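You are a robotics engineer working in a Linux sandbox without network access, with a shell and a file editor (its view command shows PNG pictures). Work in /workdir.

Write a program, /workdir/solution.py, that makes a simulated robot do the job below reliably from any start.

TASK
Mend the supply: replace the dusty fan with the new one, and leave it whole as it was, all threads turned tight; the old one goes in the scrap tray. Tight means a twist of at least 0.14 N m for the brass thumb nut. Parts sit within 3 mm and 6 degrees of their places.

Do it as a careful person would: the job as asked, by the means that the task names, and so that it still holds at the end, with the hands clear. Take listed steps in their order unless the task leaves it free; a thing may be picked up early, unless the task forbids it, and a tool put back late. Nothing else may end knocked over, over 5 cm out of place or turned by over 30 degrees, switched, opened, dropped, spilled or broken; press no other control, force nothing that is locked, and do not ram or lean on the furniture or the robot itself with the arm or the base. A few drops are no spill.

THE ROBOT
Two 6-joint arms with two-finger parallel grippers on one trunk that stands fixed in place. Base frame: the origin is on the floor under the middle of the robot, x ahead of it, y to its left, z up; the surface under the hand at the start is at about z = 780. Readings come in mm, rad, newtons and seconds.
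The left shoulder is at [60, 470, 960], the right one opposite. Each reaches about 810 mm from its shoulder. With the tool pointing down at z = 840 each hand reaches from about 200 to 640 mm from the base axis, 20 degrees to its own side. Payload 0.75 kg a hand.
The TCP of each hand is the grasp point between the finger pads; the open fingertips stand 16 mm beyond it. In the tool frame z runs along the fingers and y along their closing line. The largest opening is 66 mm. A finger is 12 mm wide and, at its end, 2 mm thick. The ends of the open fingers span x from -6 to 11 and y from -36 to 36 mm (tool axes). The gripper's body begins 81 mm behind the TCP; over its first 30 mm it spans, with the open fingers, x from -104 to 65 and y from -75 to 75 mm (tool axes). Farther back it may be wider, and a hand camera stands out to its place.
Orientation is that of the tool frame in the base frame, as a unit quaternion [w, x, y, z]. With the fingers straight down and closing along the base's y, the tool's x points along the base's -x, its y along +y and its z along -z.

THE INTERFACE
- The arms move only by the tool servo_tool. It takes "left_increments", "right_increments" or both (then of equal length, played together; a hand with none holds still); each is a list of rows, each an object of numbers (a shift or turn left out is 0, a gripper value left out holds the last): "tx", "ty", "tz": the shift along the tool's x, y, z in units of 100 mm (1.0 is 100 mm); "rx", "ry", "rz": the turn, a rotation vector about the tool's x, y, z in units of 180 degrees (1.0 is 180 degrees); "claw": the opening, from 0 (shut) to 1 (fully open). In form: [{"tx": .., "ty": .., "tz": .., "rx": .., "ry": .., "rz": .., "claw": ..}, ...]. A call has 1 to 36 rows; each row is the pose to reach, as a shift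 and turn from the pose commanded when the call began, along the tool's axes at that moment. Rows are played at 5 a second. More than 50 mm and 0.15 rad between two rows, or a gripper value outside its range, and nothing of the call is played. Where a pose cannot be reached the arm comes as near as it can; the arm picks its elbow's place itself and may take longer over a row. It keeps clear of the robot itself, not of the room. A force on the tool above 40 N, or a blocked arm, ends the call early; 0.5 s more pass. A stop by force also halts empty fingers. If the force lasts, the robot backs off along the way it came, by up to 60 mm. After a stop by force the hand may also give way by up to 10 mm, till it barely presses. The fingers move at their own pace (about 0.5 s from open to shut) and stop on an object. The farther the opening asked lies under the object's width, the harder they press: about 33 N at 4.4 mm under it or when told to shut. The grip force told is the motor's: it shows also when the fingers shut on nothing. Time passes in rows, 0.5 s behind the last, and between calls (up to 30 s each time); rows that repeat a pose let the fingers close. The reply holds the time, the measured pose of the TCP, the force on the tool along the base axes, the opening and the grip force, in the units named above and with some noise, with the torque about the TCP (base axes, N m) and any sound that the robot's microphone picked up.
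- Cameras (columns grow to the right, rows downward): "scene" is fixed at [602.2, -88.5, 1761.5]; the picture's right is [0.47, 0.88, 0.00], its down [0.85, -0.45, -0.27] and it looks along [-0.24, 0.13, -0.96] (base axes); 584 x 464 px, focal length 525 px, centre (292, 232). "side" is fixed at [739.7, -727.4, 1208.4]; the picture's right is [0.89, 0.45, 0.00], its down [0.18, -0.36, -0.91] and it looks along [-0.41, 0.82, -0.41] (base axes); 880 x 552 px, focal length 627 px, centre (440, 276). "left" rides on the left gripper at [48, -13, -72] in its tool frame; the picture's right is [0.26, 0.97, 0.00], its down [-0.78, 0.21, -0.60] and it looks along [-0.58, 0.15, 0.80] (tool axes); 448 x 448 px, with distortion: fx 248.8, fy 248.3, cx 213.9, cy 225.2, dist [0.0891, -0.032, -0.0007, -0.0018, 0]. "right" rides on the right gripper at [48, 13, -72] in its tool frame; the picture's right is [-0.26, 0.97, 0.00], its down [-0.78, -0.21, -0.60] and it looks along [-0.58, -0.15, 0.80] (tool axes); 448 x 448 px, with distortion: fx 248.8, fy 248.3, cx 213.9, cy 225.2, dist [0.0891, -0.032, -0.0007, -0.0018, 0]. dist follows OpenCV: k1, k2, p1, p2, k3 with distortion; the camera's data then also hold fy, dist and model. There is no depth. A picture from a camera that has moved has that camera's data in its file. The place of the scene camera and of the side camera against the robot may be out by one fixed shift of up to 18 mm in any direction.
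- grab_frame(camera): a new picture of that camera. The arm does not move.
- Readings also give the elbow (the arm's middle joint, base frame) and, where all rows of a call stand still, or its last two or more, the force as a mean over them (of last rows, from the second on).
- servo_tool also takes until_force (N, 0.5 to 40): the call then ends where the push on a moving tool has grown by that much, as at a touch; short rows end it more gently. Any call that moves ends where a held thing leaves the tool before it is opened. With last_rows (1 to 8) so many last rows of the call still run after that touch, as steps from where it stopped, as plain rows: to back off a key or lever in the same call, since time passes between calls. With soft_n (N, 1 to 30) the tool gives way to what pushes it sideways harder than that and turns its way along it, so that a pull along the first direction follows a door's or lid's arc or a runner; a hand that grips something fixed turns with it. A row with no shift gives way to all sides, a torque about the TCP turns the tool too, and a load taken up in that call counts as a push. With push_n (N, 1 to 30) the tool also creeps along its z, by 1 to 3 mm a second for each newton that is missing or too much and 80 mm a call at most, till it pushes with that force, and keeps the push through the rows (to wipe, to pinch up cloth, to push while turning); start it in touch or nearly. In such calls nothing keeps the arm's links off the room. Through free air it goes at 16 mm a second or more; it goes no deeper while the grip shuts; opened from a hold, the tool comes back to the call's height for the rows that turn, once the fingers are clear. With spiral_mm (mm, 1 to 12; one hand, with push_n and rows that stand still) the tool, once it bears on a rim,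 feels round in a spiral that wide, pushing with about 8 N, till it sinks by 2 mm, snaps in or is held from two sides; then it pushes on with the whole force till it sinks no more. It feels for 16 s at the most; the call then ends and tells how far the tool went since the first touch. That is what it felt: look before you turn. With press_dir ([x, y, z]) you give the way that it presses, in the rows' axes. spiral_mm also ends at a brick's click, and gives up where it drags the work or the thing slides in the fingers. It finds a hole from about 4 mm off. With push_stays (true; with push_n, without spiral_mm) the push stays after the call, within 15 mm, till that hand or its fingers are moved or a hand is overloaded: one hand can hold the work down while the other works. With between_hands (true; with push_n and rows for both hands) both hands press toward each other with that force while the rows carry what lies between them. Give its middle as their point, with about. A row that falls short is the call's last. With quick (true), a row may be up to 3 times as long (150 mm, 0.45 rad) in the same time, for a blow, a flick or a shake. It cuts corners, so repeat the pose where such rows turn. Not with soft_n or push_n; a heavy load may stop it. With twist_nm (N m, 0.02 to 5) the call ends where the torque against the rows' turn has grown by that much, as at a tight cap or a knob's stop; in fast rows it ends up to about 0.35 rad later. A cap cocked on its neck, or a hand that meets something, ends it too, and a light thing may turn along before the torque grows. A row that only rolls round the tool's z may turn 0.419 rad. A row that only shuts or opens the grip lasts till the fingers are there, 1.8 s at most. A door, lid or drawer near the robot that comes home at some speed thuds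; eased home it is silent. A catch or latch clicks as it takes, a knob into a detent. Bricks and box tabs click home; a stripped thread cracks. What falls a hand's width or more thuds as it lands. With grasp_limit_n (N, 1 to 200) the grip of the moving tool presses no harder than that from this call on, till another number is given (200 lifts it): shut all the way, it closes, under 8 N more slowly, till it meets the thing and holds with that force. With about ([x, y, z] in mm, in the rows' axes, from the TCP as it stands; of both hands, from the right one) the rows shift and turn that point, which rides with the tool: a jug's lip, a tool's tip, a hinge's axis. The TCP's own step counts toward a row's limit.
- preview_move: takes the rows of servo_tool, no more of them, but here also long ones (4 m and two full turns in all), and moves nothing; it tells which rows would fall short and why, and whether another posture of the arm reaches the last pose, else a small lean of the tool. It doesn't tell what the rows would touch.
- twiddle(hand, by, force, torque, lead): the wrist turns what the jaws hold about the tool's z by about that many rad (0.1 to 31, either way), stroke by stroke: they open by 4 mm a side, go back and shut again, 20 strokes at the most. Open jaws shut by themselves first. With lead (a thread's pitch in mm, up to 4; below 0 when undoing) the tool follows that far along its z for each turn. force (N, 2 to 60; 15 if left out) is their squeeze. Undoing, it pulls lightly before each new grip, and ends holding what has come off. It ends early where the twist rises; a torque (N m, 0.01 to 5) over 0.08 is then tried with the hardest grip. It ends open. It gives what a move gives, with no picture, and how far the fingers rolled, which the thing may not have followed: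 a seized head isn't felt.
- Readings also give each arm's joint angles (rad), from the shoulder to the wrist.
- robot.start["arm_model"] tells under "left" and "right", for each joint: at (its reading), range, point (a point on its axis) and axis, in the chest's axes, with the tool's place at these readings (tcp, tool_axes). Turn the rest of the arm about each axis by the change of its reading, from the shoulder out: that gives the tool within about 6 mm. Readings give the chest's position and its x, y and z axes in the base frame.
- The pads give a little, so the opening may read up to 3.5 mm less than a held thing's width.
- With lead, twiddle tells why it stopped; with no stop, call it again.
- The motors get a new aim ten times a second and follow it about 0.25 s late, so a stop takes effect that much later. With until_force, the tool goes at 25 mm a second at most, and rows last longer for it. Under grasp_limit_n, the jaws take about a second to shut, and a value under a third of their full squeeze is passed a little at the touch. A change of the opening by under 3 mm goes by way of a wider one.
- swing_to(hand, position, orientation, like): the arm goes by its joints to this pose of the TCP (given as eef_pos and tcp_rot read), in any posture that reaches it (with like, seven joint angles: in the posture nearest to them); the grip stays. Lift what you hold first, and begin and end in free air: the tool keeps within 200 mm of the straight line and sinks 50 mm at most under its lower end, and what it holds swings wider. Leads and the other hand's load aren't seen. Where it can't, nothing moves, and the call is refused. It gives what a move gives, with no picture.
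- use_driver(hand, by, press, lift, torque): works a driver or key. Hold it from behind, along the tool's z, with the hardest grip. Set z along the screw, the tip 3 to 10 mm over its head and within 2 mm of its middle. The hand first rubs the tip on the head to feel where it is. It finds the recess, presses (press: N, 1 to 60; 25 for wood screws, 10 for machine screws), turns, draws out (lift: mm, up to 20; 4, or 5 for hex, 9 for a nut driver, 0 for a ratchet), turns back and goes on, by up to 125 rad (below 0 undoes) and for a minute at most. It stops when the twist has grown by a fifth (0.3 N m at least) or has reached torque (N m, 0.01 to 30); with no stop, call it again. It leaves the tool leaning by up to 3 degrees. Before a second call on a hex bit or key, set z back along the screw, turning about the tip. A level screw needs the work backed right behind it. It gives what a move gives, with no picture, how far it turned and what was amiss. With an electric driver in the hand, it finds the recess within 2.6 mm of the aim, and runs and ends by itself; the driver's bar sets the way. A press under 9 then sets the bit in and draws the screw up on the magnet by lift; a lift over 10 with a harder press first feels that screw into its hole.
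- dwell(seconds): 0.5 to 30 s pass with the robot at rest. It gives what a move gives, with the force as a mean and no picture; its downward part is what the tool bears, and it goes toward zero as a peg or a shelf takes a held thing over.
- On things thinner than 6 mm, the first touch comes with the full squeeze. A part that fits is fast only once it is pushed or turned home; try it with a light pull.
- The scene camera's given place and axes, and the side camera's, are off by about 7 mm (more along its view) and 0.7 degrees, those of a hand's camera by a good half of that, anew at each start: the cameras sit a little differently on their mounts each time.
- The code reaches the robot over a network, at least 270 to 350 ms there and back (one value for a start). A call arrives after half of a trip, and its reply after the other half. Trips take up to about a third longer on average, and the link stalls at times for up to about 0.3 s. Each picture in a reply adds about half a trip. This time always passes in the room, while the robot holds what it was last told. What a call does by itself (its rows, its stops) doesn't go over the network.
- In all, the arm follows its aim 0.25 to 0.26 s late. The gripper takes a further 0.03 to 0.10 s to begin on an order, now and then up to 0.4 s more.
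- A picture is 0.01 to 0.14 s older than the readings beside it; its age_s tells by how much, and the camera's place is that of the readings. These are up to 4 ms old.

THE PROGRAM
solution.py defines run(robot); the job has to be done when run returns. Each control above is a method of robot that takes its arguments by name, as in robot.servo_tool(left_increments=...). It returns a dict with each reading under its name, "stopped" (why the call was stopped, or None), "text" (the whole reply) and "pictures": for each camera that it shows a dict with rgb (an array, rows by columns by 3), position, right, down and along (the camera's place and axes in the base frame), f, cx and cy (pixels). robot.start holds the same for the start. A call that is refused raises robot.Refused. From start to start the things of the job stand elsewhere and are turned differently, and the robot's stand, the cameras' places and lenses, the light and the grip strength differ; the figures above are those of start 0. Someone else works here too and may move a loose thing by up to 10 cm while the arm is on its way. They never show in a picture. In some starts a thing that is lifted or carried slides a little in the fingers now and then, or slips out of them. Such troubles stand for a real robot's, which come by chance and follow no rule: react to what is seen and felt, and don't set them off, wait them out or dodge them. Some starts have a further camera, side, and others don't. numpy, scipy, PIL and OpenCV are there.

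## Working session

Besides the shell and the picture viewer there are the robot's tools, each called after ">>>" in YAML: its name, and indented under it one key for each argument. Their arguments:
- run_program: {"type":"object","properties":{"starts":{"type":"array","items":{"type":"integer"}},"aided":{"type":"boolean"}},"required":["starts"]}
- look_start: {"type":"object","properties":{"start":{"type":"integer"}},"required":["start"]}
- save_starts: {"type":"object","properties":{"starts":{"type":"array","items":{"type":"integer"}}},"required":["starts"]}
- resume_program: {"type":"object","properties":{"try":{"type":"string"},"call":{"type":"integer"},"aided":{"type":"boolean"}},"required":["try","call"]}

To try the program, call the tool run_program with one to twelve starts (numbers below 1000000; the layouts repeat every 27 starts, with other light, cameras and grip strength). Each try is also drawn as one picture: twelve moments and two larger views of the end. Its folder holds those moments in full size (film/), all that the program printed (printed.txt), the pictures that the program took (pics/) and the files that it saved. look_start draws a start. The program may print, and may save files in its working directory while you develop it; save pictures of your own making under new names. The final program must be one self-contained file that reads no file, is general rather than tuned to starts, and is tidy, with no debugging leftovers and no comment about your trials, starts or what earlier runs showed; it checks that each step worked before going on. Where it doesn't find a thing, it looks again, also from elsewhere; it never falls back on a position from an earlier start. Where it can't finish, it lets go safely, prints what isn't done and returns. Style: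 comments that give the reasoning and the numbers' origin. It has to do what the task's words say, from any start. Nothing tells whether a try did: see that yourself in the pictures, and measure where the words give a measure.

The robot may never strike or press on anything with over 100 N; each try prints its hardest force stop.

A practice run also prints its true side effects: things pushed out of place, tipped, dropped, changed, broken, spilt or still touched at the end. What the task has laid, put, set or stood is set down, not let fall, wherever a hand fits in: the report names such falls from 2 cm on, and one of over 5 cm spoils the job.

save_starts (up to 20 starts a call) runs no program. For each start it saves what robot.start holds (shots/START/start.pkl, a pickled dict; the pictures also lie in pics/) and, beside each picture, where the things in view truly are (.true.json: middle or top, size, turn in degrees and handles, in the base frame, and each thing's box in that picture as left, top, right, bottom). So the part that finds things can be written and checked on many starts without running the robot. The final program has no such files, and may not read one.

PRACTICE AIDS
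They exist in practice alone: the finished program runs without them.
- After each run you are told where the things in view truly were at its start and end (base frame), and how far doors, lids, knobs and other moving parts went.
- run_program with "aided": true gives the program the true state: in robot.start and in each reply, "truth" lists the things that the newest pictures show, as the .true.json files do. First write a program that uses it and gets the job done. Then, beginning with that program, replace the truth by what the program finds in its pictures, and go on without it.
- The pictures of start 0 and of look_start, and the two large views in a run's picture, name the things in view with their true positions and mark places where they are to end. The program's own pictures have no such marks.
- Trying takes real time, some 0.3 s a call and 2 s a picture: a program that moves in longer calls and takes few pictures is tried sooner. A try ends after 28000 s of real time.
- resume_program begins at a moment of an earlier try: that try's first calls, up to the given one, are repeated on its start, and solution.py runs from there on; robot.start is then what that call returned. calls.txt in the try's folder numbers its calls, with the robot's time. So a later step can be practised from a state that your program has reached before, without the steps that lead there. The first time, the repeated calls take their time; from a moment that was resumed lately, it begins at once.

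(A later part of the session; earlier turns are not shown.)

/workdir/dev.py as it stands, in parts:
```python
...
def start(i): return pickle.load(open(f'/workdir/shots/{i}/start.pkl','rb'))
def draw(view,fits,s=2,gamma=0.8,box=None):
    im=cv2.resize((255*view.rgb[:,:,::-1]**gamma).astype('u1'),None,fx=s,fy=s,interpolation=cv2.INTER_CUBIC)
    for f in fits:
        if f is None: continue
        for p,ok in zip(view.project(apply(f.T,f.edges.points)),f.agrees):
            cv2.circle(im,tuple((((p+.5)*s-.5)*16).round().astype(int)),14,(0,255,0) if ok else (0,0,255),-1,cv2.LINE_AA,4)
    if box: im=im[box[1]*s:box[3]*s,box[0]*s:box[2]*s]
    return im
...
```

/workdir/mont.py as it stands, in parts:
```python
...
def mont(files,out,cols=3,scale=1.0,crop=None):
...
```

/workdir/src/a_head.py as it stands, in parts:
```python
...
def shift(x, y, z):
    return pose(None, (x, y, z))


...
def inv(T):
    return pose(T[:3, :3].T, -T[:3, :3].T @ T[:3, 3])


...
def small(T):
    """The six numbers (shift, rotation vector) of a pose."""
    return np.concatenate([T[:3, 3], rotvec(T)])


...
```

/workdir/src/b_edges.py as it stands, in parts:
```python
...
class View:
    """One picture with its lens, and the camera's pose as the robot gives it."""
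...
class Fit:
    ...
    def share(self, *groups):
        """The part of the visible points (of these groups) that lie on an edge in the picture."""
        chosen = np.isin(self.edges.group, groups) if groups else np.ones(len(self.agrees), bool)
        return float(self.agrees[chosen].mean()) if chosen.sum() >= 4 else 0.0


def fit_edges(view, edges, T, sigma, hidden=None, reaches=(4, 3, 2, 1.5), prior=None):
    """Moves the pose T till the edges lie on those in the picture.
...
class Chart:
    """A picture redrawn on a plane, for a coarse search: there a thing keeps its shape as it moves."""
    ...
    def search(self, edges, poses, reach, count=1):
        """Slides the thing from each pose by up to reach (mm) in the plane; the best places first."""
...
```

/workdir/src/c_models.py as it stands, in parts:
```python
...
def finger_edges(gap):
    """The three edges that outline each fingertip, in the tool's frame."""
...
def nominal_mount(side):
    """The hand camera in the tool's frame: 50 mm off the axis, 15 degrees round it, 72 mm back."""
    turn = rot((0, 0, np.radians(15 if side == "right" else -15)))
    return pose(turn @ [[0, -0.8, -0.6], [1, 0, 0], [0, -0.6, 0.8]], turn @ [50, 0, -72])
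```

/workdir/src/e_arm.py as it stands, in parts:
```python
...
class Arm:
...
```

```bash
cd /workdir; cat src/f_lid.py src/g_scene.py src/h_bench.py; cat dev.py; cat exp/common2.py; cat build.sh
```

```text
# ---------------------------------------------------------------------------------------------
# The supply in a hand camera's picture
# ---------------------------------------------------------------------------------------------

def slot_pattern(view, T, hidden):
    """How well the picture's light and dark match the eight slots (a correlation), if they show.

    The edges alone fit nearly as well one slot further on; the plain lid at both ends tells."""
    x, y = np.meshgrid(np.arange(-72, -8, 3), np.arange(-24, 25, 8))
    pixels = view.project(apply(T, np.stack([x, y, 0 * x], -1))).reshape(-1, 2)
    light = ((x % 6 != 0) | (x < -66) | (x > -24)).ravel()
    seen = view.inside(pixels) & (view.sample(pixels, hidden.astype(np.float32)) < 0.01)
    if min(np.sum(seen & light), np.sum(seen & ~light)) < 4:
        return None
    return float(np.corrcoef(view.sample(pixels)[seen].sum(1) + 1e-6 * light[seen], light[seen])[0, 1])


class Supply:
    """The supply's lid and what is mounted on it at present."""

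    def __init__(self, place):
        self.place = place          # the lid's middle in the base frame
        self.parts = [OLD_FAN, GUARD]
        self.nuts = {0, 1}

    @property
    def height(self):
        return sum(part.height for part in self.parts)

    def at(self, point, z, yaw=0.0):
        """The tool's pose, fingers down, over a point of the lid."""
        return self.place @ flat(point[0], point[1], z, yaw) @ DOWN

    def edges_in(self, view, T, in_front):
        """The edges that can be seen with the lid at T, and the mask of what hides the lid."""
        upright = [drum(stud, NUT_RADIUS + 1, 26, 46) if i in self.nuts else drum(stud, 3, self.height, STUD_HEIGHT)
                   for i, stud in enumerate(STUDS)]
        above = in_front + [apply(T, solid) for solid in upright]
        if not self.parts:
            hidden = view.mask(above)
            return LID.joined(OPENING, shift(*SEAT), "top").visible(view, T, hidden), hidden
        hidden = view.mask(above + [apply(T, box(-1, 51, -26, 26, 0, self.height + 1))])
        seat = shift(SEAT[0], 0, self.height - self.parts[-1].height)
        top = self.parts[-1].edges_from(None).visible(view, T @ seat, view.mask(above))
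        return LID.visible(view, T, hidden).joined(top, seat, "top"), hidden

    def refined(self, view, T, in_front, reaches):
        edges, hidden = self.edges_in(view, T, in_front)
        fit = fit_edges(view, edges, T, (20, 20, 20, 5, 5, 5), reaches=reaches)
        marks = [fit.share(*groups) for groups in (("slot",), ("outline", "screw", "slot end"), ("top",))
                 if np.isin(fit.edges.group, groups).sum() >= 15]
        pattern = slot_pattern(view, fit.T, hidden)
        marks += [] if pattern is None else [pattern]
        fit.score = float(np.mean(marks)) if len(marks) >= 2 and fit.count >= 60 else 0.0
        return fit

    def fit(self, view, guess, in_front, doubt):
        """The lid in the camera's frame; doubt (mm) is how far it may lie from the guess."""
        best = self.refined(view, guess, in_front, (4, 3, 2, 1.5))
        for T in self.other_guesses(view, guess, in_front, doubt) if best.score < 0.8 else ():
            best = max(best, self.refined(view, T, in_front, (6, 4, 3, 2, 1.5)), key=lambda fit: fit.score)
            if best.score >= 0.8:
                break
        return self.refined(view, best.T, in_front, (2, 1.5))

    def other_guesses(self, view, guess, in_front, doubt):
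        edges = self.edges_in(view, guess, in_front)[0]
        turns = np.radians(np.arange(-1, 1.1, 0.25 if doubt > 15 else 0.5) * (12 if doubt > 15 else 5))
        rises = np.arange(-1, 1.1, 0.25) * min(doubt, 20)
        poses = [guess @ shift(*SEAT) @ flat(0, 0, rise, turn) @ shift(*-SEAT) for turn in turns for rise in rises]
        lists = []
        for part, height in ((edges.group != "top", 0), (edges.group == "top", self.height)):
            if part.sum() > 30:
                chart = Chart(view, guess @ shift(0, 0, height), 100 + doubt, view.mask(in_front))
                lists.append(chart.search(edges.where(part), poses, doubt, 4))
        return [T for rank in zip(*lists) for T in rank]

# ---------------------------------------------------------------------------------------------
# The overview from the scene camera: good to about 25 mm, enough to aim a hand camera
# ---------------------------------------------------------------------------------------------

CELL = 2.5
MAP_X, MAP_Y = np.meshgrid(np.arange(150, 850, CELL), np.arange(-600, 600, CELL))


def table_map(view, height):
    """The picture redrawn on the level plane at this height over the table; black where it ends."""
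    pixels = view.project(apply(inv(view.given), np.stack([MAP_X, MAP_Y, 0 * MAP_X + TABLE_Z + height], -1)))
    return view.sample(pixels), view.inside(pixels)


def within(x, y, half_x, half_y):
    return (np.abs(x) < half_x) & (np.abs(y) < half_y)


def supply_pattern(x, y):
    """In blue light the grey lid is bright, its slots less so, the wood dim and the fan dark."""
    return np.select([within(x - SEAT[0], y, 26, 26), within(x + 45, y, 22, 28), within(x, y, *LID_HALF)],
                     [0.25, 0.75, 1.0], 0.45)


def fan_pattern(x, y):
    return within(x, y, HALF, HALF) * np.where(np.hypot(x, y) > 21, 1.0, 0.5)


def tray_pattern(x, y):
    return within(x, y, *TRAY_HALF) * 1.0


def best_match(image, pattern, half, period, least):
    """Where a pattern shows most strongly with a correlation of at least this much, or None."""
    count = int(half / CELL)
    x, y = np.meshgrid(*[np.arange(-count, count + 1) * CELL] * 2)
    best = (0, None)
    for yaw in np.radians(np.arange(0, period, 4)):
        c, s = np.cos(yaw), np.sin(yaw)
        template = cv2.GaussianBlur(pattern(c * x + s * y, c * y - s * x).astype(np.float32), (0, 0), 0.7)
        likeness = cv2.matchTemplate(image, template, cv2.TM_CCOEFF_NORMED)
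        strength = cv2.matchTemplate(image, template, cv2.TM_CCOEFF) * (likeness > least) * likeness ** 4
        row, column = np.array(np.unravel_index(strength.argmax(), strength.shape)) + count
        if strength.max() > best[0]:
            best = (strength.max(), flat(MAP_X[row, column], MAP_Y[row, column], TABLE_Z, yaw))
    return best[1]


def shades(rgb):
    """Colours without their brightness, so that shadows do not count."""
    return rgb / (rgb.sum(-1, keepdims=True) + 0.05)


def supply_in_scene(view):
    place = best_match(table_map(view, LID_HEIGHT)[0][..., 2].copy(), supply_pattern, 90, 360, 0.55)
    return None if place is None else place @ shift(0, 0, LID_HEIGHT)


def new_fan_in_scene(view):
    shade = shades(table_map(view, FAN_HEIGHT)[0])
    return best_match(shade[..., 2] - shade[..., 0], fan_pattern, 40, 90, 0.6)


def tray_in_scene(view):
    shade = shades(table_map(view, 20)[0])
    return best_match(shade[..., 0] - shade[..., 1], tray_pattern, 90, 180, 0.6)


def bare_table(view):
    """For each cell of the map, the distance (mm) to anything that is not bare table.

    The floor has nearly the wood's colour, but not its grain."""
    rgb, seen = table_map(view, 0)
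    light = np.log(rgb.sum(2) + 0.05)
    grain = np.abs(cv2.GaussianBlur(light, (0, 0), 0.7) - cv2.GaussianBlur(light, (0, 0), 2))
    grain = cv2.medianBlur(np.clip(grain * 2000, 0, 255).astype(np.uint8), 11)
    shade = cv2.GaussianBlur(shades(rgb), (0, 0), 1.5)
    middle = seen & within(MAP_X - 500, MAP_Y, 130, 280)
    brown = seen & (np.linalg.norm(shade - np.median(shade[middle], 0), axis=2) < 0.06)
    wood = (brown & (grain > 0.4 * np.median(grain[middle & brown]))).astype(np.uint8)
    wood = cv2.morphologyEx(cv2.medianBlur(wood, 7), cv2.MORPH_OPEN, np.ones((19, 19)))
    top = cv2.fillConvexPoly(np.zeros_like(wood), cv2.convexHull(cv2.findNonZero(wood)), 1)
    bare = cv2.medianBlur(top * brown, 5)
    return cv2.distanceTransform(np.pad(bare, 1), cv2.DIST_L2, 5)[1:-1, 1:-1] * CELL

# ---------------------------------------------------------------------------------------------
# What lies where, and how a part can be taken from one place to another
# ---------------------------------------------------------------------------------------------

PADS = np.array([2.0, 0.0, 10.0])
QUARTERS = np.arange(4) * np.pi / 2


def grasp(kind, yaw, lean=0.0):
    """The tool's pose in a part's frame.  Leaning about the closing line keeps the pads flat on it."""
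    return flat(0, 0, kind.pads, yaw) @ DOWN @ pose(rot((0, np.radians(lean), 0))) @ shift(*-PADS)


def lattice(xs, ys, zs):
    return np.stack(np.meshgrid(xs, ys, zs), -1).reshape(-1, 3).astype(float)


def hand_points(side, gap):
    """Points on the gripper's body and camera and, if a gap is given, on the fingers."""
    body = lattice(np.linspace(-104, 65, 9), np.linspace(-75, 75, 8), [-81, -111])
    points = [body, apply(nominal_mount(side), lattice([-22, 0, 22], [-22, 0, 22], [0, -24]))]
    for solid in finger_solids(gap) if gap else ():
        points += [solid[:8:2] + t * (solid[8::2] - solid[:8:2]) for t in np.linspace(0, 1.5, 7)]
    return np.vstack(points)


class Part:
    def __init__(self, kind, place=None):
        self.kind = kind
        self.place = place      # where it was last seen lying; None while it is mounted or held


class Bench:
    def __init__(self, supply, tray, new_fan, bare):
        self.supply, self.tray, self.new_fan = Supply(supply), Part(TRAY, tray), Part(NEW_FAN, new_fan)
        self.old_fan, self.guard, self.nuts = Part(OLD_FAN), Part(GUARD), [Part(NUT), Part(NUT)]
        self.bare = bare
        self.offset = np.zeros(3)       # from the scene camera's places to the hand camera's

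    def loose(self, but=()):
        return [part for part in [self.tray, self.new_fan, self.old_fan, self.guard] + self.nuts
                if part.place is not None and part not in but]

    def room(self, points, but=()):
        """The least distance from some points to the things on the table."""
        boxes = [(self.supply.place, LID_HALF, 0), (self.supply.place @ shift(*SEAT), (31, 31), 43)]
        boxes += [(part.place, part.kind.half, part.kind.height) for part in self.loose(but)]
        least = np.inf
        for place, half, top in boxes:
            local = apply(inv(place), points)
            outside = np.maximum(np.column_stack([np.abs(local[:, :2]) - half, local[:, 2] - top]), 0)
            least = np.minimum(least, np.linalg.norm(outside, axis=1))
        return least

    def allows(self, arm, T, part, on_table):
        """Can the hand stand at T for this part, and rise from there?"""
        if min(arm.chain.slack(arm.as_read(shift(0, 0, z) @ T)) for z in (0, 45)) < 8:
            return False
        body = apply(T, hand_points(arm.side, part.kind.opening if on_table else None))
        if self.room(body, [part]).min() < 9:
            return False
        q = arm.chain.inverse(arm.as_read(T), arm.chain.facing(T))
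        return q is not None and abs(wrap(q[5])) < MOST_ROLL - 0.2

    def spots(self, part):
        """Free places on the table for a part, and how crowded (mm) each one is."""
        free = self.bare[::4, ::4] > part.kind.half[0] + 20
        points = np.column_stack([MAP_X[::4, ::4][free], MAP_Y[::4, ::4][free], np.full(free.sum(), TABLE_Z)])
        points += self.offset
        room = self.room(points, [part]) - part.kind.half[0]
        return points[room > 28], np.maximum(55 - room[room > 28], 0)

    def plan(self, part, source, arms, goals, costs, most_lean, quarters=QUARTERS, on_table=(True, True)):
        """The arm, grasp and goal that cost least; a degree of lean costs 1.  None if there is none."""
        options = []
        for arm in arms:
            for lean in np.arange(-most_lean, most_lean + 1, 4):
                for yaw in quarters:
                    G = grasp(part.kind, yaw, lean)
                    if self.allows(arm, source @ G, part, on_table[0]):
                        wrists = goals[:, :3, :3] @ arm.chain.wrist(G) + goals[:, :3, 3] + (0, 0, 45)
                        near = np.linalg.norm(wrists - arm.chain.shoulder, axis=1) < arm.chain.span - 14
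                        options += [(costs[i] + abs(lean), arm, G, i) for i in np.flatnonzero(near)]
        for _, arm, G, i in sorted(options, key=lambda option: option[0]):
            if self.allows(arm, goals[i] @ G, part, on_table[1]):
                return arm, G, goals[i]
        return None
import glob,pickle,cv2,numpy as np,mont
from truth import truth
np.set_printoptions(precision=2,suppress=True,linewidth=200)
def load(upto='y'):
    src=''.join(open(f).read() for f in sorted(glob.glob('/workdir/src/*.py')) if f.split('/')[-1][0]<=upto)
    g={}; exec(compile(src,'src','exec'),g); return g
globals().update({k:v for k,v in load().items() if not k.startswith('__')})
def start(i): return pickle.load(open(f'/workdir/shots/{i}/start.pkl','rb'))
def draw(view,fits,s=2,gamma=0.8,box=None):
    im=cv2.resize((255*view.rgb[:,:,::-1]**gamma).astype('u1'),None,fx=s,fy=s,interpolation=cv2.INTER_CUBIC)
    for f in fits:
        if f is None: continue
        for p,ok in zip(view.project(apply(f.T,f.edges.points)),f.agrees):
            cv2.circle(im,tuple((((p+.5)*s-.5)*16).round().astype(int)),14,(0,255,0) if ok else (0,0,255),-1,cv2.LINE_AA,4)
    if box: im=im[box[1]*s:box[3]*s,box[0]*s:box[2]*s]
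    return im
def deg(v): return np.r_[v[:3],np.degrees(v[3:])]
def rectify(view,T,x0,x1,y0,y1,s=8,z=0,gamma=1):
    X,Y=np.meshgrid(np.arange(x0,x1,1/s),np.arange(y1,y0,-1/s))
    q=view.project(apply(T,np.stack([X,Y,0*X+z],-1))).astype('f4')
    im=cv2.remap((255*view.rgb[:,:,::-1]**gamma).astype('u1'),q,None,cv2.INTER_CUBIC)
    st=5 if s>=10 else 10
    for x in range(-200,201,st):
        cv2.line(im,(int((x-x0)*s),0),(int((x-x0)*s),10),(0,255,0)); cv2.putText(im,str(x),(int((x-x0)*s),22),0,.4,(0,255,0))
        cv2.line(im,(0,int((y1-x)*s)),(10,int((y1-x)*s)),(0,255,0)); cv2.putText(im,str(x),(12,int((y1-x)*s)),0,.4,(0,255,0))
    return im
def log(run): return pickle.load(open(f'/workdir/runs/{run}/log.pkl','rb'))
def pic(L,n):
    l=[l for l in L if l['name']=='grab_frame' and l['n']>=n][0]
    return l,View(list(l['r']['pictures'].values())[0])
def show(run,ns,box=None,s=1,cols=3,gamma=0.8):
    L=log(run) if isinstance(run,str) else run; ims=[]
    for n in ns:
        l,v=pic(L,n); im=draw(v,[],s=s,gamma=gamma,box=box).copy(); cv2.putText(im,str(l['n']),(3,14),0,.5,(0,255,0)); ims.append(im)
    mont.mont(ims,'/workdir/v/m.png',cols,1)
import pickle
np.set_printoptions(precision=2,suppress=True,linewidth=200)
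def deg(v): return np.r_[v[:3],np.degrees(v[3:])]
LOG=[]
class Spy:
    def __init__(s,robot): s._r=robot; s.start=robot.start; s.Refused=robot.Refused; s.n=0
    def __getattr__(s,name):
        def f(**kw):
            r=getattr(s._r,name)(**kw); s.n+=1; LOG.append(dict(n=s.n,name=name,kw=kw,r=r)); return r
        return f
def extra(r):
    return [l for l in r['text'].split('\n') if not any(l.startswith(k) for k in ('time_s','left_','right_','chest','left joints','right joints'))]
def save(): pickle.dump(LOG,open('log.pkl','wb'))
def truth(r,name): return [t for t in r['truth'] if t['name']==name]
def supply(robot):
    t=truth(robot.start,'power supply')[0]
    return flat(*t['centre'][:2],830,np.radians(t['yaw']))
def look(a,S,on=STACK,wide=False,held=()):
    v=a.picture(); f=fit_lid(v,inv(a.camera)@S,a.fingers()+[apply(a.mount,h) for h in held],on,wide)
    LOG[-1].update(T=f.T,mount=a.mount,gap=a.gap)
    a.level_by(f.T); W=a.camera@f.T; a.error[2]+=830-(W@shift(25,0,0))[2,3]
    S2=flat(W[0,3],W[1,3],830,yaw_of(W))
    print('  look',a.robot.n,round(f.score,2),deg(difference(S2@shift(25,0,0),S@shift(25,0,0)))[[0,1,5]],'err',deg(a.error)[2:5])
    return S2
def rep(a,tag,G=None):
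    print(tag,a.robot.n,a.latest['time_s'],deg(difference(a.tool,G)) if G is not None else a.tool[:3,3],'F',a.reading('contact_force'),'M',a.reading('ft_torque'),'gap',a.gap,a.reading('grip_force'),a.latest['stopped'],extra(a.latest))
def run(robot):
    try: main(Spy(robot))
    finally: save()
def arms(robot):
    latest=dict(robot.start)
    L,R=Arm(robot,'left',latest),Arm(robot,'right',latest)
    S=supply(robot); c=apply(S,SEAT)
    a,b=sorted((L,R),key=lambda a:-min(a.chain.slack(S@flat(*s[:2],50,0)@DOWN) for s in STUDS))
    return a,b,S
def lastpic():
    return View(list([l for l in LOG if l['name']=='grab_frame'][-1]['r']['pictures'].values())[0])
def nut_at(a,S,xy,z):
    v=lastpic(); T=inv(a.camera)@S@shift(xy[0],xy[1],z)
    f=fit_edges(v,NUT,slide_edges(v,NUT,T,12),(3,3,3,.2,.2,.01),reaches=(3,2,1.5))
    P=inv(S)@a.camera@f.T; top=apply(P,(0,0,14)); cam=(inv(S)@a.camera)[:3,3]; ray=top-cam
    k=(np.array(xy[:2])-cam[:2])@ray[:2]/(ray[:2]@ray[:2])
    return P[:3,3],(cam+k*ray)[2]-14,f.share('rim'),f.share('hole')
#!/bin/bash
# build.sh MAIN : library + main file -> solution.py
cat src/[a-y]*.py "$@" > solution.py; python3 -m py_compile solution.py
```

```bash
cd /workdir; ls exp; cat exp/e8.py; cat t24.py
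```

```text
common.py
common2.py
e2.py
e3.py
e4.py
e5.py
e6.py
e7.py
e8.py
def sync(a,T):
    x,y,z,w=Rotation.from_matrix(T[:3,:3]).as_quat()
    a.call('swing_to',hand=a.side,position=T[:3,3].tolist(),orientation=[w,x,y,z]); a.aim=T
def off(a): return ((a.chain.inverse(a.aim,a.joints)-a.joints)*1000).round(0)
def main(robot):
    a,b,S=arms(robot); sg=1 if a.side=='left' else -1
    sync(b,flat(300,-380*sg,1020,0)@DOWN)
    T=a.read.copy(); T[:3,:3]=DOWN[:3,:3]; T[2,3]=1020; sync(a,T); print(a.calibrate())
    st={'S':S}
    def at(x,y,z,yaw): return st['S']@flat(x,y,z,np.radians(yaw))@DOWN
    def lk(**k): st['S']=look(a,st['S'],**k)
    def servo(x,y,z,yaw,side=0.9,h=1.5,n=5,**k):
        for it in range(n+1):
            d=difference(at(x,y,z,yaw),a.tool); print('     d',it,deg(d),off(a))
            if (norm(d[:2])<side and abs(d[2])<h) or it==n: return
            a.correct(d,h*.7); lk(**k)
    def rel(): 
        P=inv(st['S'])@a.tool@DOWN; return P[:3,3],np.degrees(yaw_of(P))
    def tr(*names):
        r=[l for l in LOG if l['name']=='grab_frame'][-1]['r']
        return [(t['name'][-5:],t.get('centre'),t['yaw'],t.get('tilt')) for t in r['truth'] if any(n in t['name'] for n in names)]
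    held=[drum((0,0,0),11,0,22)]
    def inhand():
        v=lastpic(); T=a.mount@pose(DOWN[:3,:3],(0,0,17)); E=nut_edges(T); hid=v.mask(a.fingers())
        f=fit_edges(v,E,slide_edges(v,E,T,10,hid),(4,1,4,.5,20,.01),hid,reaches=(3,2,1.5),prior=T)
        return f.T
    def nutrel(tag):
        N=inhand(); P=inv(st['S'])@a.camera@N; H=inv(a.mount)@N
        print(tag,a.robot.n,'nut-stud',P[:3,3]-STUDS[0],'tcp-stud',rel()[0]-STUDS[0],'inhand',H[:3,3],'tilt',np.degrees(H[0,2]).round(1),'Fz',a.reading('contact_force')[2],tr('nut')[0]); return H
    a.move(at(10,0,105,90)); lk(wide=True)
    c=STUDS[0]
    a.move(at(c[0],c[1],75,90),gap=32)
    q6=2.8*a.roll_sign; G=at(c[0],c[1],66,90)@flat(0,0,0,(q6-a.joints[5])*a.roll_sign)
    a.move(G); yaw=np.degrees(yaw_of(inv(st['S'])@G@DOWN)); lk()
    for k in range(7):
        servo(c[0],c[1],46.5+0.6*k,yaw,side=1.3,h=2)
        A=a.resting; rows=a.roll_rows(A,-5.6)
        if k==0:
            for r in [A]+[A@flat(0,0,0,-x) for x in (.05,.1,.15,.2,.3,.4,.5,.6)]:
                a.play([r]*3,gap=0); print('LOOSEN',off(a)[5],a.joints[5],a.reading('ft_torque'),extra(a.latest))
            rows=rows[1:]; A=rows[0]
        a.play([A,A]+rows+rows[-1:],gap=0 if k in(0,6) else 17)
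        if k==6: break
        E=a.aim; rows=a.roll_rows(E,(q6-a.joints[5])*a.roll_sign)
        a.play([E,E]+rows+rows[-1:],gap=32); lk()
    lk(held=held); H=nutrel('GRIP'); p,y0=rel(); zn=H[2,3]
    U=a.tool.copy(); U[2,3]+=9; a.move(U,step=3); lk(held=held); nutrel('lifted')
    ex=flat(0,0,0,np.radians(y0))[:2,:2]
    for o in ((0,0),(1.5,0),(0,1.5),(-1.5,0),(2.5,0),(0,-2.5),(0,0)):
        xy=c[:2]+ex@o
        servo(xy[0],xy[1],37.5+zn,y0,side=0.6,h=1.5,held=held); nutrel(f'HOVER {o}')
        a.tap(-(rel()[0][2]-zn-31),learn=False) if False else a.tap(rel()[0][2]-zn-31,learn=False); lk(held=held); nutrel('   tap1')
        if rel()[0][2]-zn>32:
            a.tap(3,learn=False); lk(held=held); nutrel('   tap2')
        if rel()[0][2]-zn>32:
            aims=a.led(np.zeros(6)); aims[1]=a.joints[1]+a.lead[1,1]+0.004; A=a.chain.forward(aims)[0]
            a.play([A]+[A@flat(0,0,0,x) for x in (.3,.6,.9,1.2,.9,.6,.3,0)]+[a.resting]); lk(held=held); nutrel('   rolled')
        if o!=(0,0) or k==6:
            a.tap(-(38-(rel()[0][2]-zn))); lk(held=held); nutrel('   up')
        k=0
    # screw down
    for k in range(9):
        aims=a.led(np.zeros(6)); aims[1]=a.joints[1]+a.lead[1,1]; A=a.chain.forward(aims)[0]
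        q0=a.joints[5]; rows=a.roll_rows(A,(q6-q0)*a.roll_sign)
        ok=a.play([A,A]+rows+rows[-1:],gap=17,twist_nm=0.1); print('SCREW',k,ok,round(a.joints[5]-q0,2),a.reading('ft_torque'),a.latest['stopped'],extra(a.latest))
        lk(held=held); nutrel('   turned')
        E=a.resting; rows=a.roll_rows(E,(-q6-a.joints[5])*a.roll_sign)
        a.play([E,E]+rows+rows[-1:],gap=32); lk(); print(tr('nut','supply'))
        servo(c[0],c[1],max(46.5,50-0.6*k),rel()[1],side=1.3,h=2)
        if not ok and k>3: break
    aims=a.led(np.zeros(6)); aims[1]=a.joints[1]+a.lead[1,1]; A=a.chain.forward(aims)[0]
    a.play([A]*4,gap=0)
    for x in np.arange(1,26)*0.04:
        a.play([A@flat(0,0,0,x)]*3); m=a.reading('ft_torque'); t=''
        if round(x/0.04)%3==0: robot.grab_frame(camera=a.side); t=tr('nut','supply')
        print('TIGHT',round(x,2),off(a)[5],a.joints[5],m,a.gap,extra(a.latest),t)
    a.play([a.aim]*3,gap=32); robot.grab_frame(camera=a.side); print(tr('nut','supply'))
from dev import *
for i in range(40):
    s=start(i); out=[]
    for side in ('left','right'):
        a=Arm(None,side,dict(s)); a.calibrate(View(s['pictures'][side])); out.append((round(a.mount_share,2),small(nominal_mount(side)@a.mount)[:3].round(1).tolist()))
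    print(i,out)
for run in ('010_start0','010_start2','010_start6','010_start8','009_start0','009_start2'):
    L=log(run); side=list([l for l in L if 'mount' in l][0]['r']['pictures'])[0]; s=start(int(run[9:])); gap=66;k=0
    print(run,small(nominal_mount(side)@[l for l in L if 'mount' in l][0]['mount'])[:3])
    for l in L:
        if l['name']!='grab_frame': gap=l['r'].get(side+'_finger_gap',gap); continue
        if gap>63:
            k+=1
            if k>3 and k%3: continue
            a=Arm(None,side,dict(s)); a.latest[side+'_finger_gap']=gap; a.calibrate(View(l['r']['pictures'][side])); print('   ',l['n'],round(a.mount_share,2),small(nominal_mount(side)@a.mount)[:3])
```

```bash
cd /workdir; cat exp/e7.py; cat exp/e6.py; cat truth.py; ls runs; cat shots/0/pics/000_scene.true.json | head -c 3000
```

```text
CREEPERS=(476,349)
def sync(a,T):
    x,y,z,w=Rotation.from_matrix(T[:3,:3]).as_quat()
    a.call('swing_to',hand=a.side,position=T[:3,3].tolist(),orientation=[w,x,y,z]); a.aim=T
    rep(a,'swung',T); a.play([T]*5); rep(a,'held',T)
def off(a): return ((a.chain.inverse(a.aim,a.joints)-a.joints)*1000).round(0)
def relaxed(a):
    q=a.joints; aims=a.chain.inverse(a.aim,q); aims[1]=q[1]+a.lead[:,1].mean()
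    return a.chain.forward(aims)[0]
def creep(a,S,at):
    a.move(at(25,0,70,90)); S=look(a,S)
    for j,offs in ((1,(0,-24,5,-28,-6,-18,3,-30,8,-12)),(2,(-5,5,-10,10,-15,15,0,-8,8,0)),(4,(-4,4,-8,8,-12,12,0)),(0,(-2,2,-3,3,-5,5,0))):
        for o in offs:
            q=a.joints; aims=a.chain.inverse(a.aim,q)
            if j!=1: aims[1]=q[1]-0.012
            aims[j]=q[j]+o/1000; A=a.chain.forward(aims)[0]; t0=a.latest['time_s']
            a.play([A]*2); q1=a.joints; t1=a.latest['time_s']; a.play([A]*15); q2=a.joints
            print('CREEP j',j+1,o,'dq',((q1-q)*1000).round(1),round(t1-t0,1),((q2-q)*1000).round(1),round(a.latest['time_s']-t0,1),'off',off(a),a.reading('contact_force'))
def main(robot):
    a,b,S=arms(robot); sg=1 if a.side=='left' else -1
    sync(b,flat(300,-380*sg,1020,0)@DOWN)
    T=a.read.copy(); T[:3,:3]=DOWN[:3,:3]; T[2,3]=1020; sync(a,T); print(a.calibrate())
    st={'S':S}
    def at(x,y,z,yaw): return st['S']@flat(x,y,z,np.radians(yaw))@DOWN
    def lk(**k): st['S']=look(a,st['S'],**k)
    def servo(x,y,z,yaw,side=0.9,h=1.5,n=5,**k):
        for it in range(n+1):
            d=difference(at(x,y,z,yaw),a.tool); print('     d',deg(d),off(a))
            if (norm(d[:2])<side and abs(d[2])<h) or it==n: return
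            a.correct(d,h*.7,learn=False); lk(**k)
    def rel(): 
        P=inv(st['S'])@a.tool@DOWN; return P[:3,3],np.degrees(yaw_of(P))
    def tr(*names):
        r=[l for l in LOG if l['name']=='grab_frame'][-1]['r']
        print('   TRUTH',[(t['name'][-5:],t.get('centre'),t['yaw'],t.get('tilt')) for t in r['truth'] if any(n in t['name'] for n in names)])
    a.move(at(10,0,105,90)); lk(wide=True)
    if round(S[0,3]) in CREEPERS: return creep(a,st['S'],at)
    def spot(used):
        best=None
        things=[np.array(t['centre'][:2]) for t in robot.start['truth'] if t['name'] in('new fan','scrap tray') and 'centre' in t]
        for x in range(330,560,10):
            for y in range(-400,400,10):
                p=inv(S)@[x,y,830,1]
                if norm(np.maximum(np.abs(p[:2])-LID_HALF,0))<65 or any(norm(u-[x,y])<75 for u in used) or any(norm(u-[x,y])<130 for u in things): continue
                if a.chain.slack(flat(x,y,797,0)@DOWN)<30: continue
                c=norm(apply(S,SEAT)[:2]-[x,y])
                if best is None or c<best[0]: best=(c,np.array([x,y]))
        used.append(best[1]); return best[1]
    used=[]
    def park(zt,gap):
        U=a.tool.copy(); U[2,3]=925; a.move(U); xy=spot(used); U[:2,3]=xy; a.move(U); robot.grab_frame(camera=a.side)
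        U[2,3]=zt+12; a.move(U,step=20); robot.grab_frame(camera=a.side); rep(a,'over table',U); tr('nut','guard','dusty')
        U[2,3]=zt-4; a.move(U,step=4); robot.grab_frame(camera=a.side); rep(a,'on table',U); tr('nut','guard','dusty')
        a.play([relaxed(a)]*3,gap); U[2,3]=zt+50; a.move(U,step=15); robot.grab_frame(camera=a.side); tr('nut','guard','dusty'); U[2,3]=925; a.move(U)
    def trials(x,y,z,yaw,rise,offs,names,**k):
        for dx,dy,dyaw in offs:
            servo(x+dx,y+dy,z+rise+3,yaw+dyaw,side=0.6,h=2,**k); p0=rel()
            d=np.zeros(6); d[2]=-13; a.correct(d,learn=False); rep(a,'pressed'); lk(**k); p1=rel()
            print('TRIAL',names,(dx,dy,dyaw),'before',p0[0]-[x,y,z+rise],round(p0[1]-yaw,1),'after',p1[0]-[x,y,z+rise],round(p1[1]-yaw,1)); tr(names,'supply')
            U=a.tool.copy(); U[2,3]=830+z+rise+6; a.move(U,step=4); lk(**k); tr(names,'supply')
    for i,c in enumerate(STUDS):
        a.move(at(c[0],c[1],75,90),gap=32)
        q6=2.8*a.roll_sign; G=at(c[0],c[1],66,90)@flat(0,0,0,(q6-a.joints[5])*a.roll_sign)
        a.move(G); yaw=np.degrees(yaw_of(inv(st['S'])@G@DOWN)); lk()
        for k in range(7):
            servo(c[0],c[1],47+0.6*k,yaw,side=1.3,h=2.5)
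            A=relaxed(a); rows=a.roll_rows(A,-5.6)
            a.play([A,A]+rows+rows[-1:],gap=0 if k==0 else 17); rep(a,'turned')
            if k==6: break
            E=a.aim; rows=a.roll_rows(E,(q6-a.joints[5])*a.roll_sign)
            a.play([E,E]+rows+rows[-1:],gap=32); lk(); tr('nut')
        held=[drum((0,0,0),11,0,22)]
        lk(held=held); p,y0=rel(); print('GRIP',p,y0); tr('nut')
        U=a.tool.copy(); U[2,3]+=12; a.move(U,step=3); rep(a,'lifted'); lk(held=held); tr('nut','supply')
        U[2,3]+=20; a.move(U,step=5); rep(a,'lifted'); lk(held=held); tr('nut','supply')
        if i==0: trials(p[0],p[1],p[2],y0,4,((2.5,0,0),(0,1.6,0),(-1,0,0),(0,0,0)),'nut',held=held)
        park(780+p[2]-31,32)
    for name,z,rise,h in (('guard',37.3,15,7),('dusty',20,35,20)):
        a.move(at(25,0,95,90),gap=66); lk(wide=True); a.move(at(25,0,z+25,90),step=10); lk(); a.move(at(25,0,z+1,90),step=6); lk(); servo(25,0,z,90,side=1.5,h=1.3)
        a.play([relaxed(a)]*4,42); rep(a,'gripped')
        held=[box(-28,28,-26,26,17-h-5,20)]
        lk(held=held); p,y0=rel(); print('GRIP',p,y0); tr(name,'supply')
        for up in (8,rise+6):
            a.move(at(p[0],p[1],p[2]+up,y0),step=3); rep(a,'lifted'); lk(held=held); tr(name,'supply')
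        trials(p[0],p[1],p[2],y0,rise,((2.5,0,0),(0,1.6,0),(0,0,3),(-1,0,0),(0,0,0)),name,held=held)
        park(780+p[2]-(20 if name=='guard' else 0),66)
    for yaw in (90,0):
        a.move(at(25,0,70,yaw)); lk(wide=True)
    nf=truth(robot.start,'new fan')[0]
    for z in (900,850,820):
        G=flat(*nf['centre'][:2],z,np.radians(nf['yaw']))@DOWN
        if a.chain.slack(G)>5: a.move(G); robot.grab_frame(camera=a.side)
def main(robot):
    a,b,S=arms(robot)
    b.move(flat(300,380*(1 if b.side=='left' else -1),1020,0)@DOWN); print(a.calibrate())
    def at(x,y,z,yaw): return S@flat(x,y,z,np.radians(yaw))@DOWN
    a.move(at(10,0,105,90)); S=look(a,S,wide=True)
    c=STUDS[0]
    a.move(at(c[0],c[1],66,90),gap=32); S=look(a,S)
    # start of the undoing stroke
    q6=2.35*a.roll_sign; G=at(c[0],c[1],66,90)@flat(0,0,0,(q6-a.joints[5])*a.roll_sign)
    a.move(G); yaw=np.degrees(yaw_of(inv(S)@G@DOWN)); S=look(a,S)
    z=27
    for k in range(18):
        for it in range(5):
            G=at(c[0],c[1],z+20,yaw); d=difference(G,a.tool); print('     d',deg(d))
            if norm(d[:2])<0.9 and abs(d[2])<1.5: break
            a.correct(d); S=look(a,S)
        n=nut_at(a,S,c,z); z=float(np.clip(n[1],z-1,z+2)); print('NUT',k,n,[(t['centre'],t['yaw'],t['tilt']) for t in truth(LOG[-1]['r'],'brass thumb nut')])
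        A=a.aim; rows=a.roll_rows(A,-4.7)
        a.play([A,A]+rows+rows[-1:],gap=0 if k==0 else 17); rep(a,'turned',G)
        robot.grab_frame(camera=a.side)
        E=a.aim; rows=a.roll_rows(E,(q6-a.joints[5])*a.roll_sign)
        a.play([E,E]+rows+rows[-1:],gap=32); S=look(a,S)
import json, numpy as np
def truth(i):
    T={}
    for c in ['scene','side','left','right']:
        try: t=json.load(open(f'/workdir/shots/{i}/pics/000_{c}.true.json'))['things']
        except: continue
        for x in t:
            key=(tuple(x.get('centre',x.get('top'))),x['yaw'])
            if key not in T.setdefault(x['name'],[]): T[x['name']].append(key)
    return T
003_start0
004_start0
005_start0
006_start0
007_start0
007_start2
007_start26
007_start8
008_start0
008_start2
008_start8
009_start0
009_start10
009_start2
009_start8
010_start0
010_start2
010_start6
010_start8
{"time_s": 0.0, "things": [{"name": "power supply", "centre": [368.0, -54.0, 822.0], "size": [150.0, 86.0, 85.0], "yaw": -134.0, "tilt": 0, "foot_top_z": [780.0, 865.0], "box": [204, 217, 297, 288]}, {"name": "new fan", "centre": [567.0, 233.0, 790.0], "size": [50.0, 50.0, 20.0], "yaw": -159.0, "tilt": 0, "foot_top_z": [780.0, 800.0], "box": [419, 257, 459, 296]}, {"name": "fan guard", "centre": [351.0, -72.0, 853.0], "size": [50.0, 50.0, 7.0], "yaw": -134.0, "tilt": 0, "foot_top_z": [850.0, 857.0], "box": [221, 225, 252, 259]}, {"name": "brass thumb nut", "centre": [350.0, -43.0, 864.0], "size": [20.0, 20.0, 14.0], "yaw": -134.0, "tilt": 0, "foot_top_z": [857.0, 871.0], "box": [244, 227, 256, 239]}, {"name": "brass thumb nut", "centre": [351.0, -100.0, 864.0], "size": [20.0, 20.0, 14.0], "yaw": -134.0, "tilt": 0, "foot_top_z": [857.0, 871.0], "box": [215, 242, 227, 254]}, {"name": "dusty fan", "centre": [351.0,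 -72.0, 840.0], "size": [50.0, 50.0, 20.0], "yaw": -134.0, "tilt": 0, "foot_top_z": [830.0, 850.0], "box": [220, 228, 254, 262]}, {"name": "scrap", "top": [492.0, -252.0, 784.0], "size": [124.0, 104.0], "yaw": -71.0}, {"name": "scrap tray", "centre": [492.0, -252.0, 794.0], "size": [130.0, 110.0, 28.0], "yaw": -71.0, "tilt": 0, "foot_top_z": [780.0, 808.0], "box": [135, 318, 230, 414]}]}
```

View /workdir/start0/pics/000_side.png

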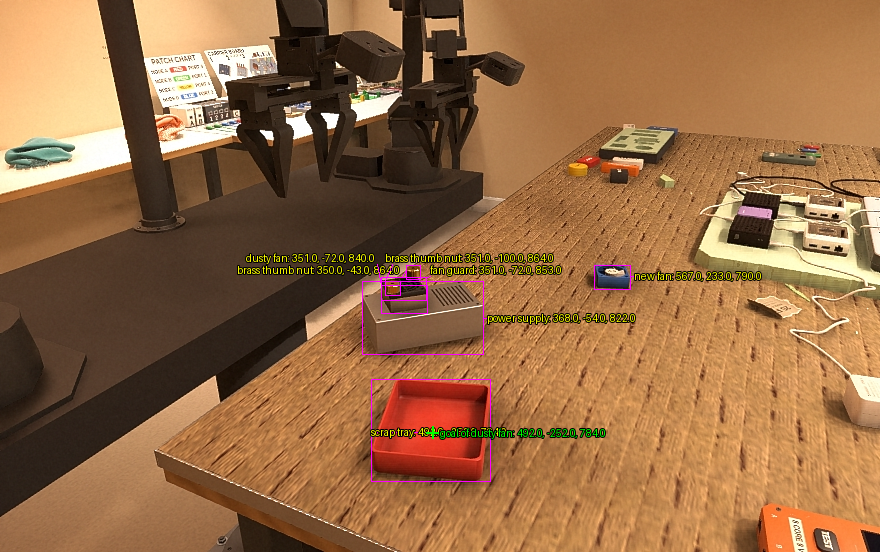

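```bash
cd /workdir; cat > t25.py <<'E'
from dev import *
ims=[]
for i in (8,38):
    s=start(i); v=View(s['pictures']['right']); a=Arm(None,'right',dict(s))
    edges,nominal=finger_edges(a.gap),inv(nominal_mount('right'))
    for rough in Chart(v,shift(*nominal[:3,3]),100).search(edges,[nominal],9,3)+[nominal]:
        fit=fit_edges(v,edges,rough,(5,5,5,.3,.3,.3),reaches=(14,10,6,3,2,1.5),prior=nominal)
        print(i,small(inv(nominal)@rough)[:3],small(inv(nominal)@fit.T)[:3],fit.share())
        ims.append(draw(v,[fit],s=1,gamma=.6))
mont.mont(ims,'v/m.png',4,1)
E
python3 t25.py
```

```text
8 [1.89 2.03 1.77] [2.11 2.29 1.42] 0.6862745098039216
8 [ 1.52 -4.16  0.29] [ 4.12 -1.9  -4.07] 0.7941176470588235
8 [ 2.66 -2.33  1.47] [ 4.83 -0.8  -6.35] 0.7450980392156863
8 [0. 0. 0.] [ 5.46  0.19 -8.4 ] 0.9313725490196079
38 [0.38 0.1  0.29] [ 2.45  1.95 -4.15] 0.6568627450980392
38 [0.63 5.24 1.47] [ 3.56  3.5  -7.66] 0.9607843137254902
38 [-0.89  6.36  0.59] [ 2.1   4.48 -3.53] 0.5882352941176471
38 [0. 0. 0.] [ 1.62  0.78 -1.61] 0.6666666666666666
```

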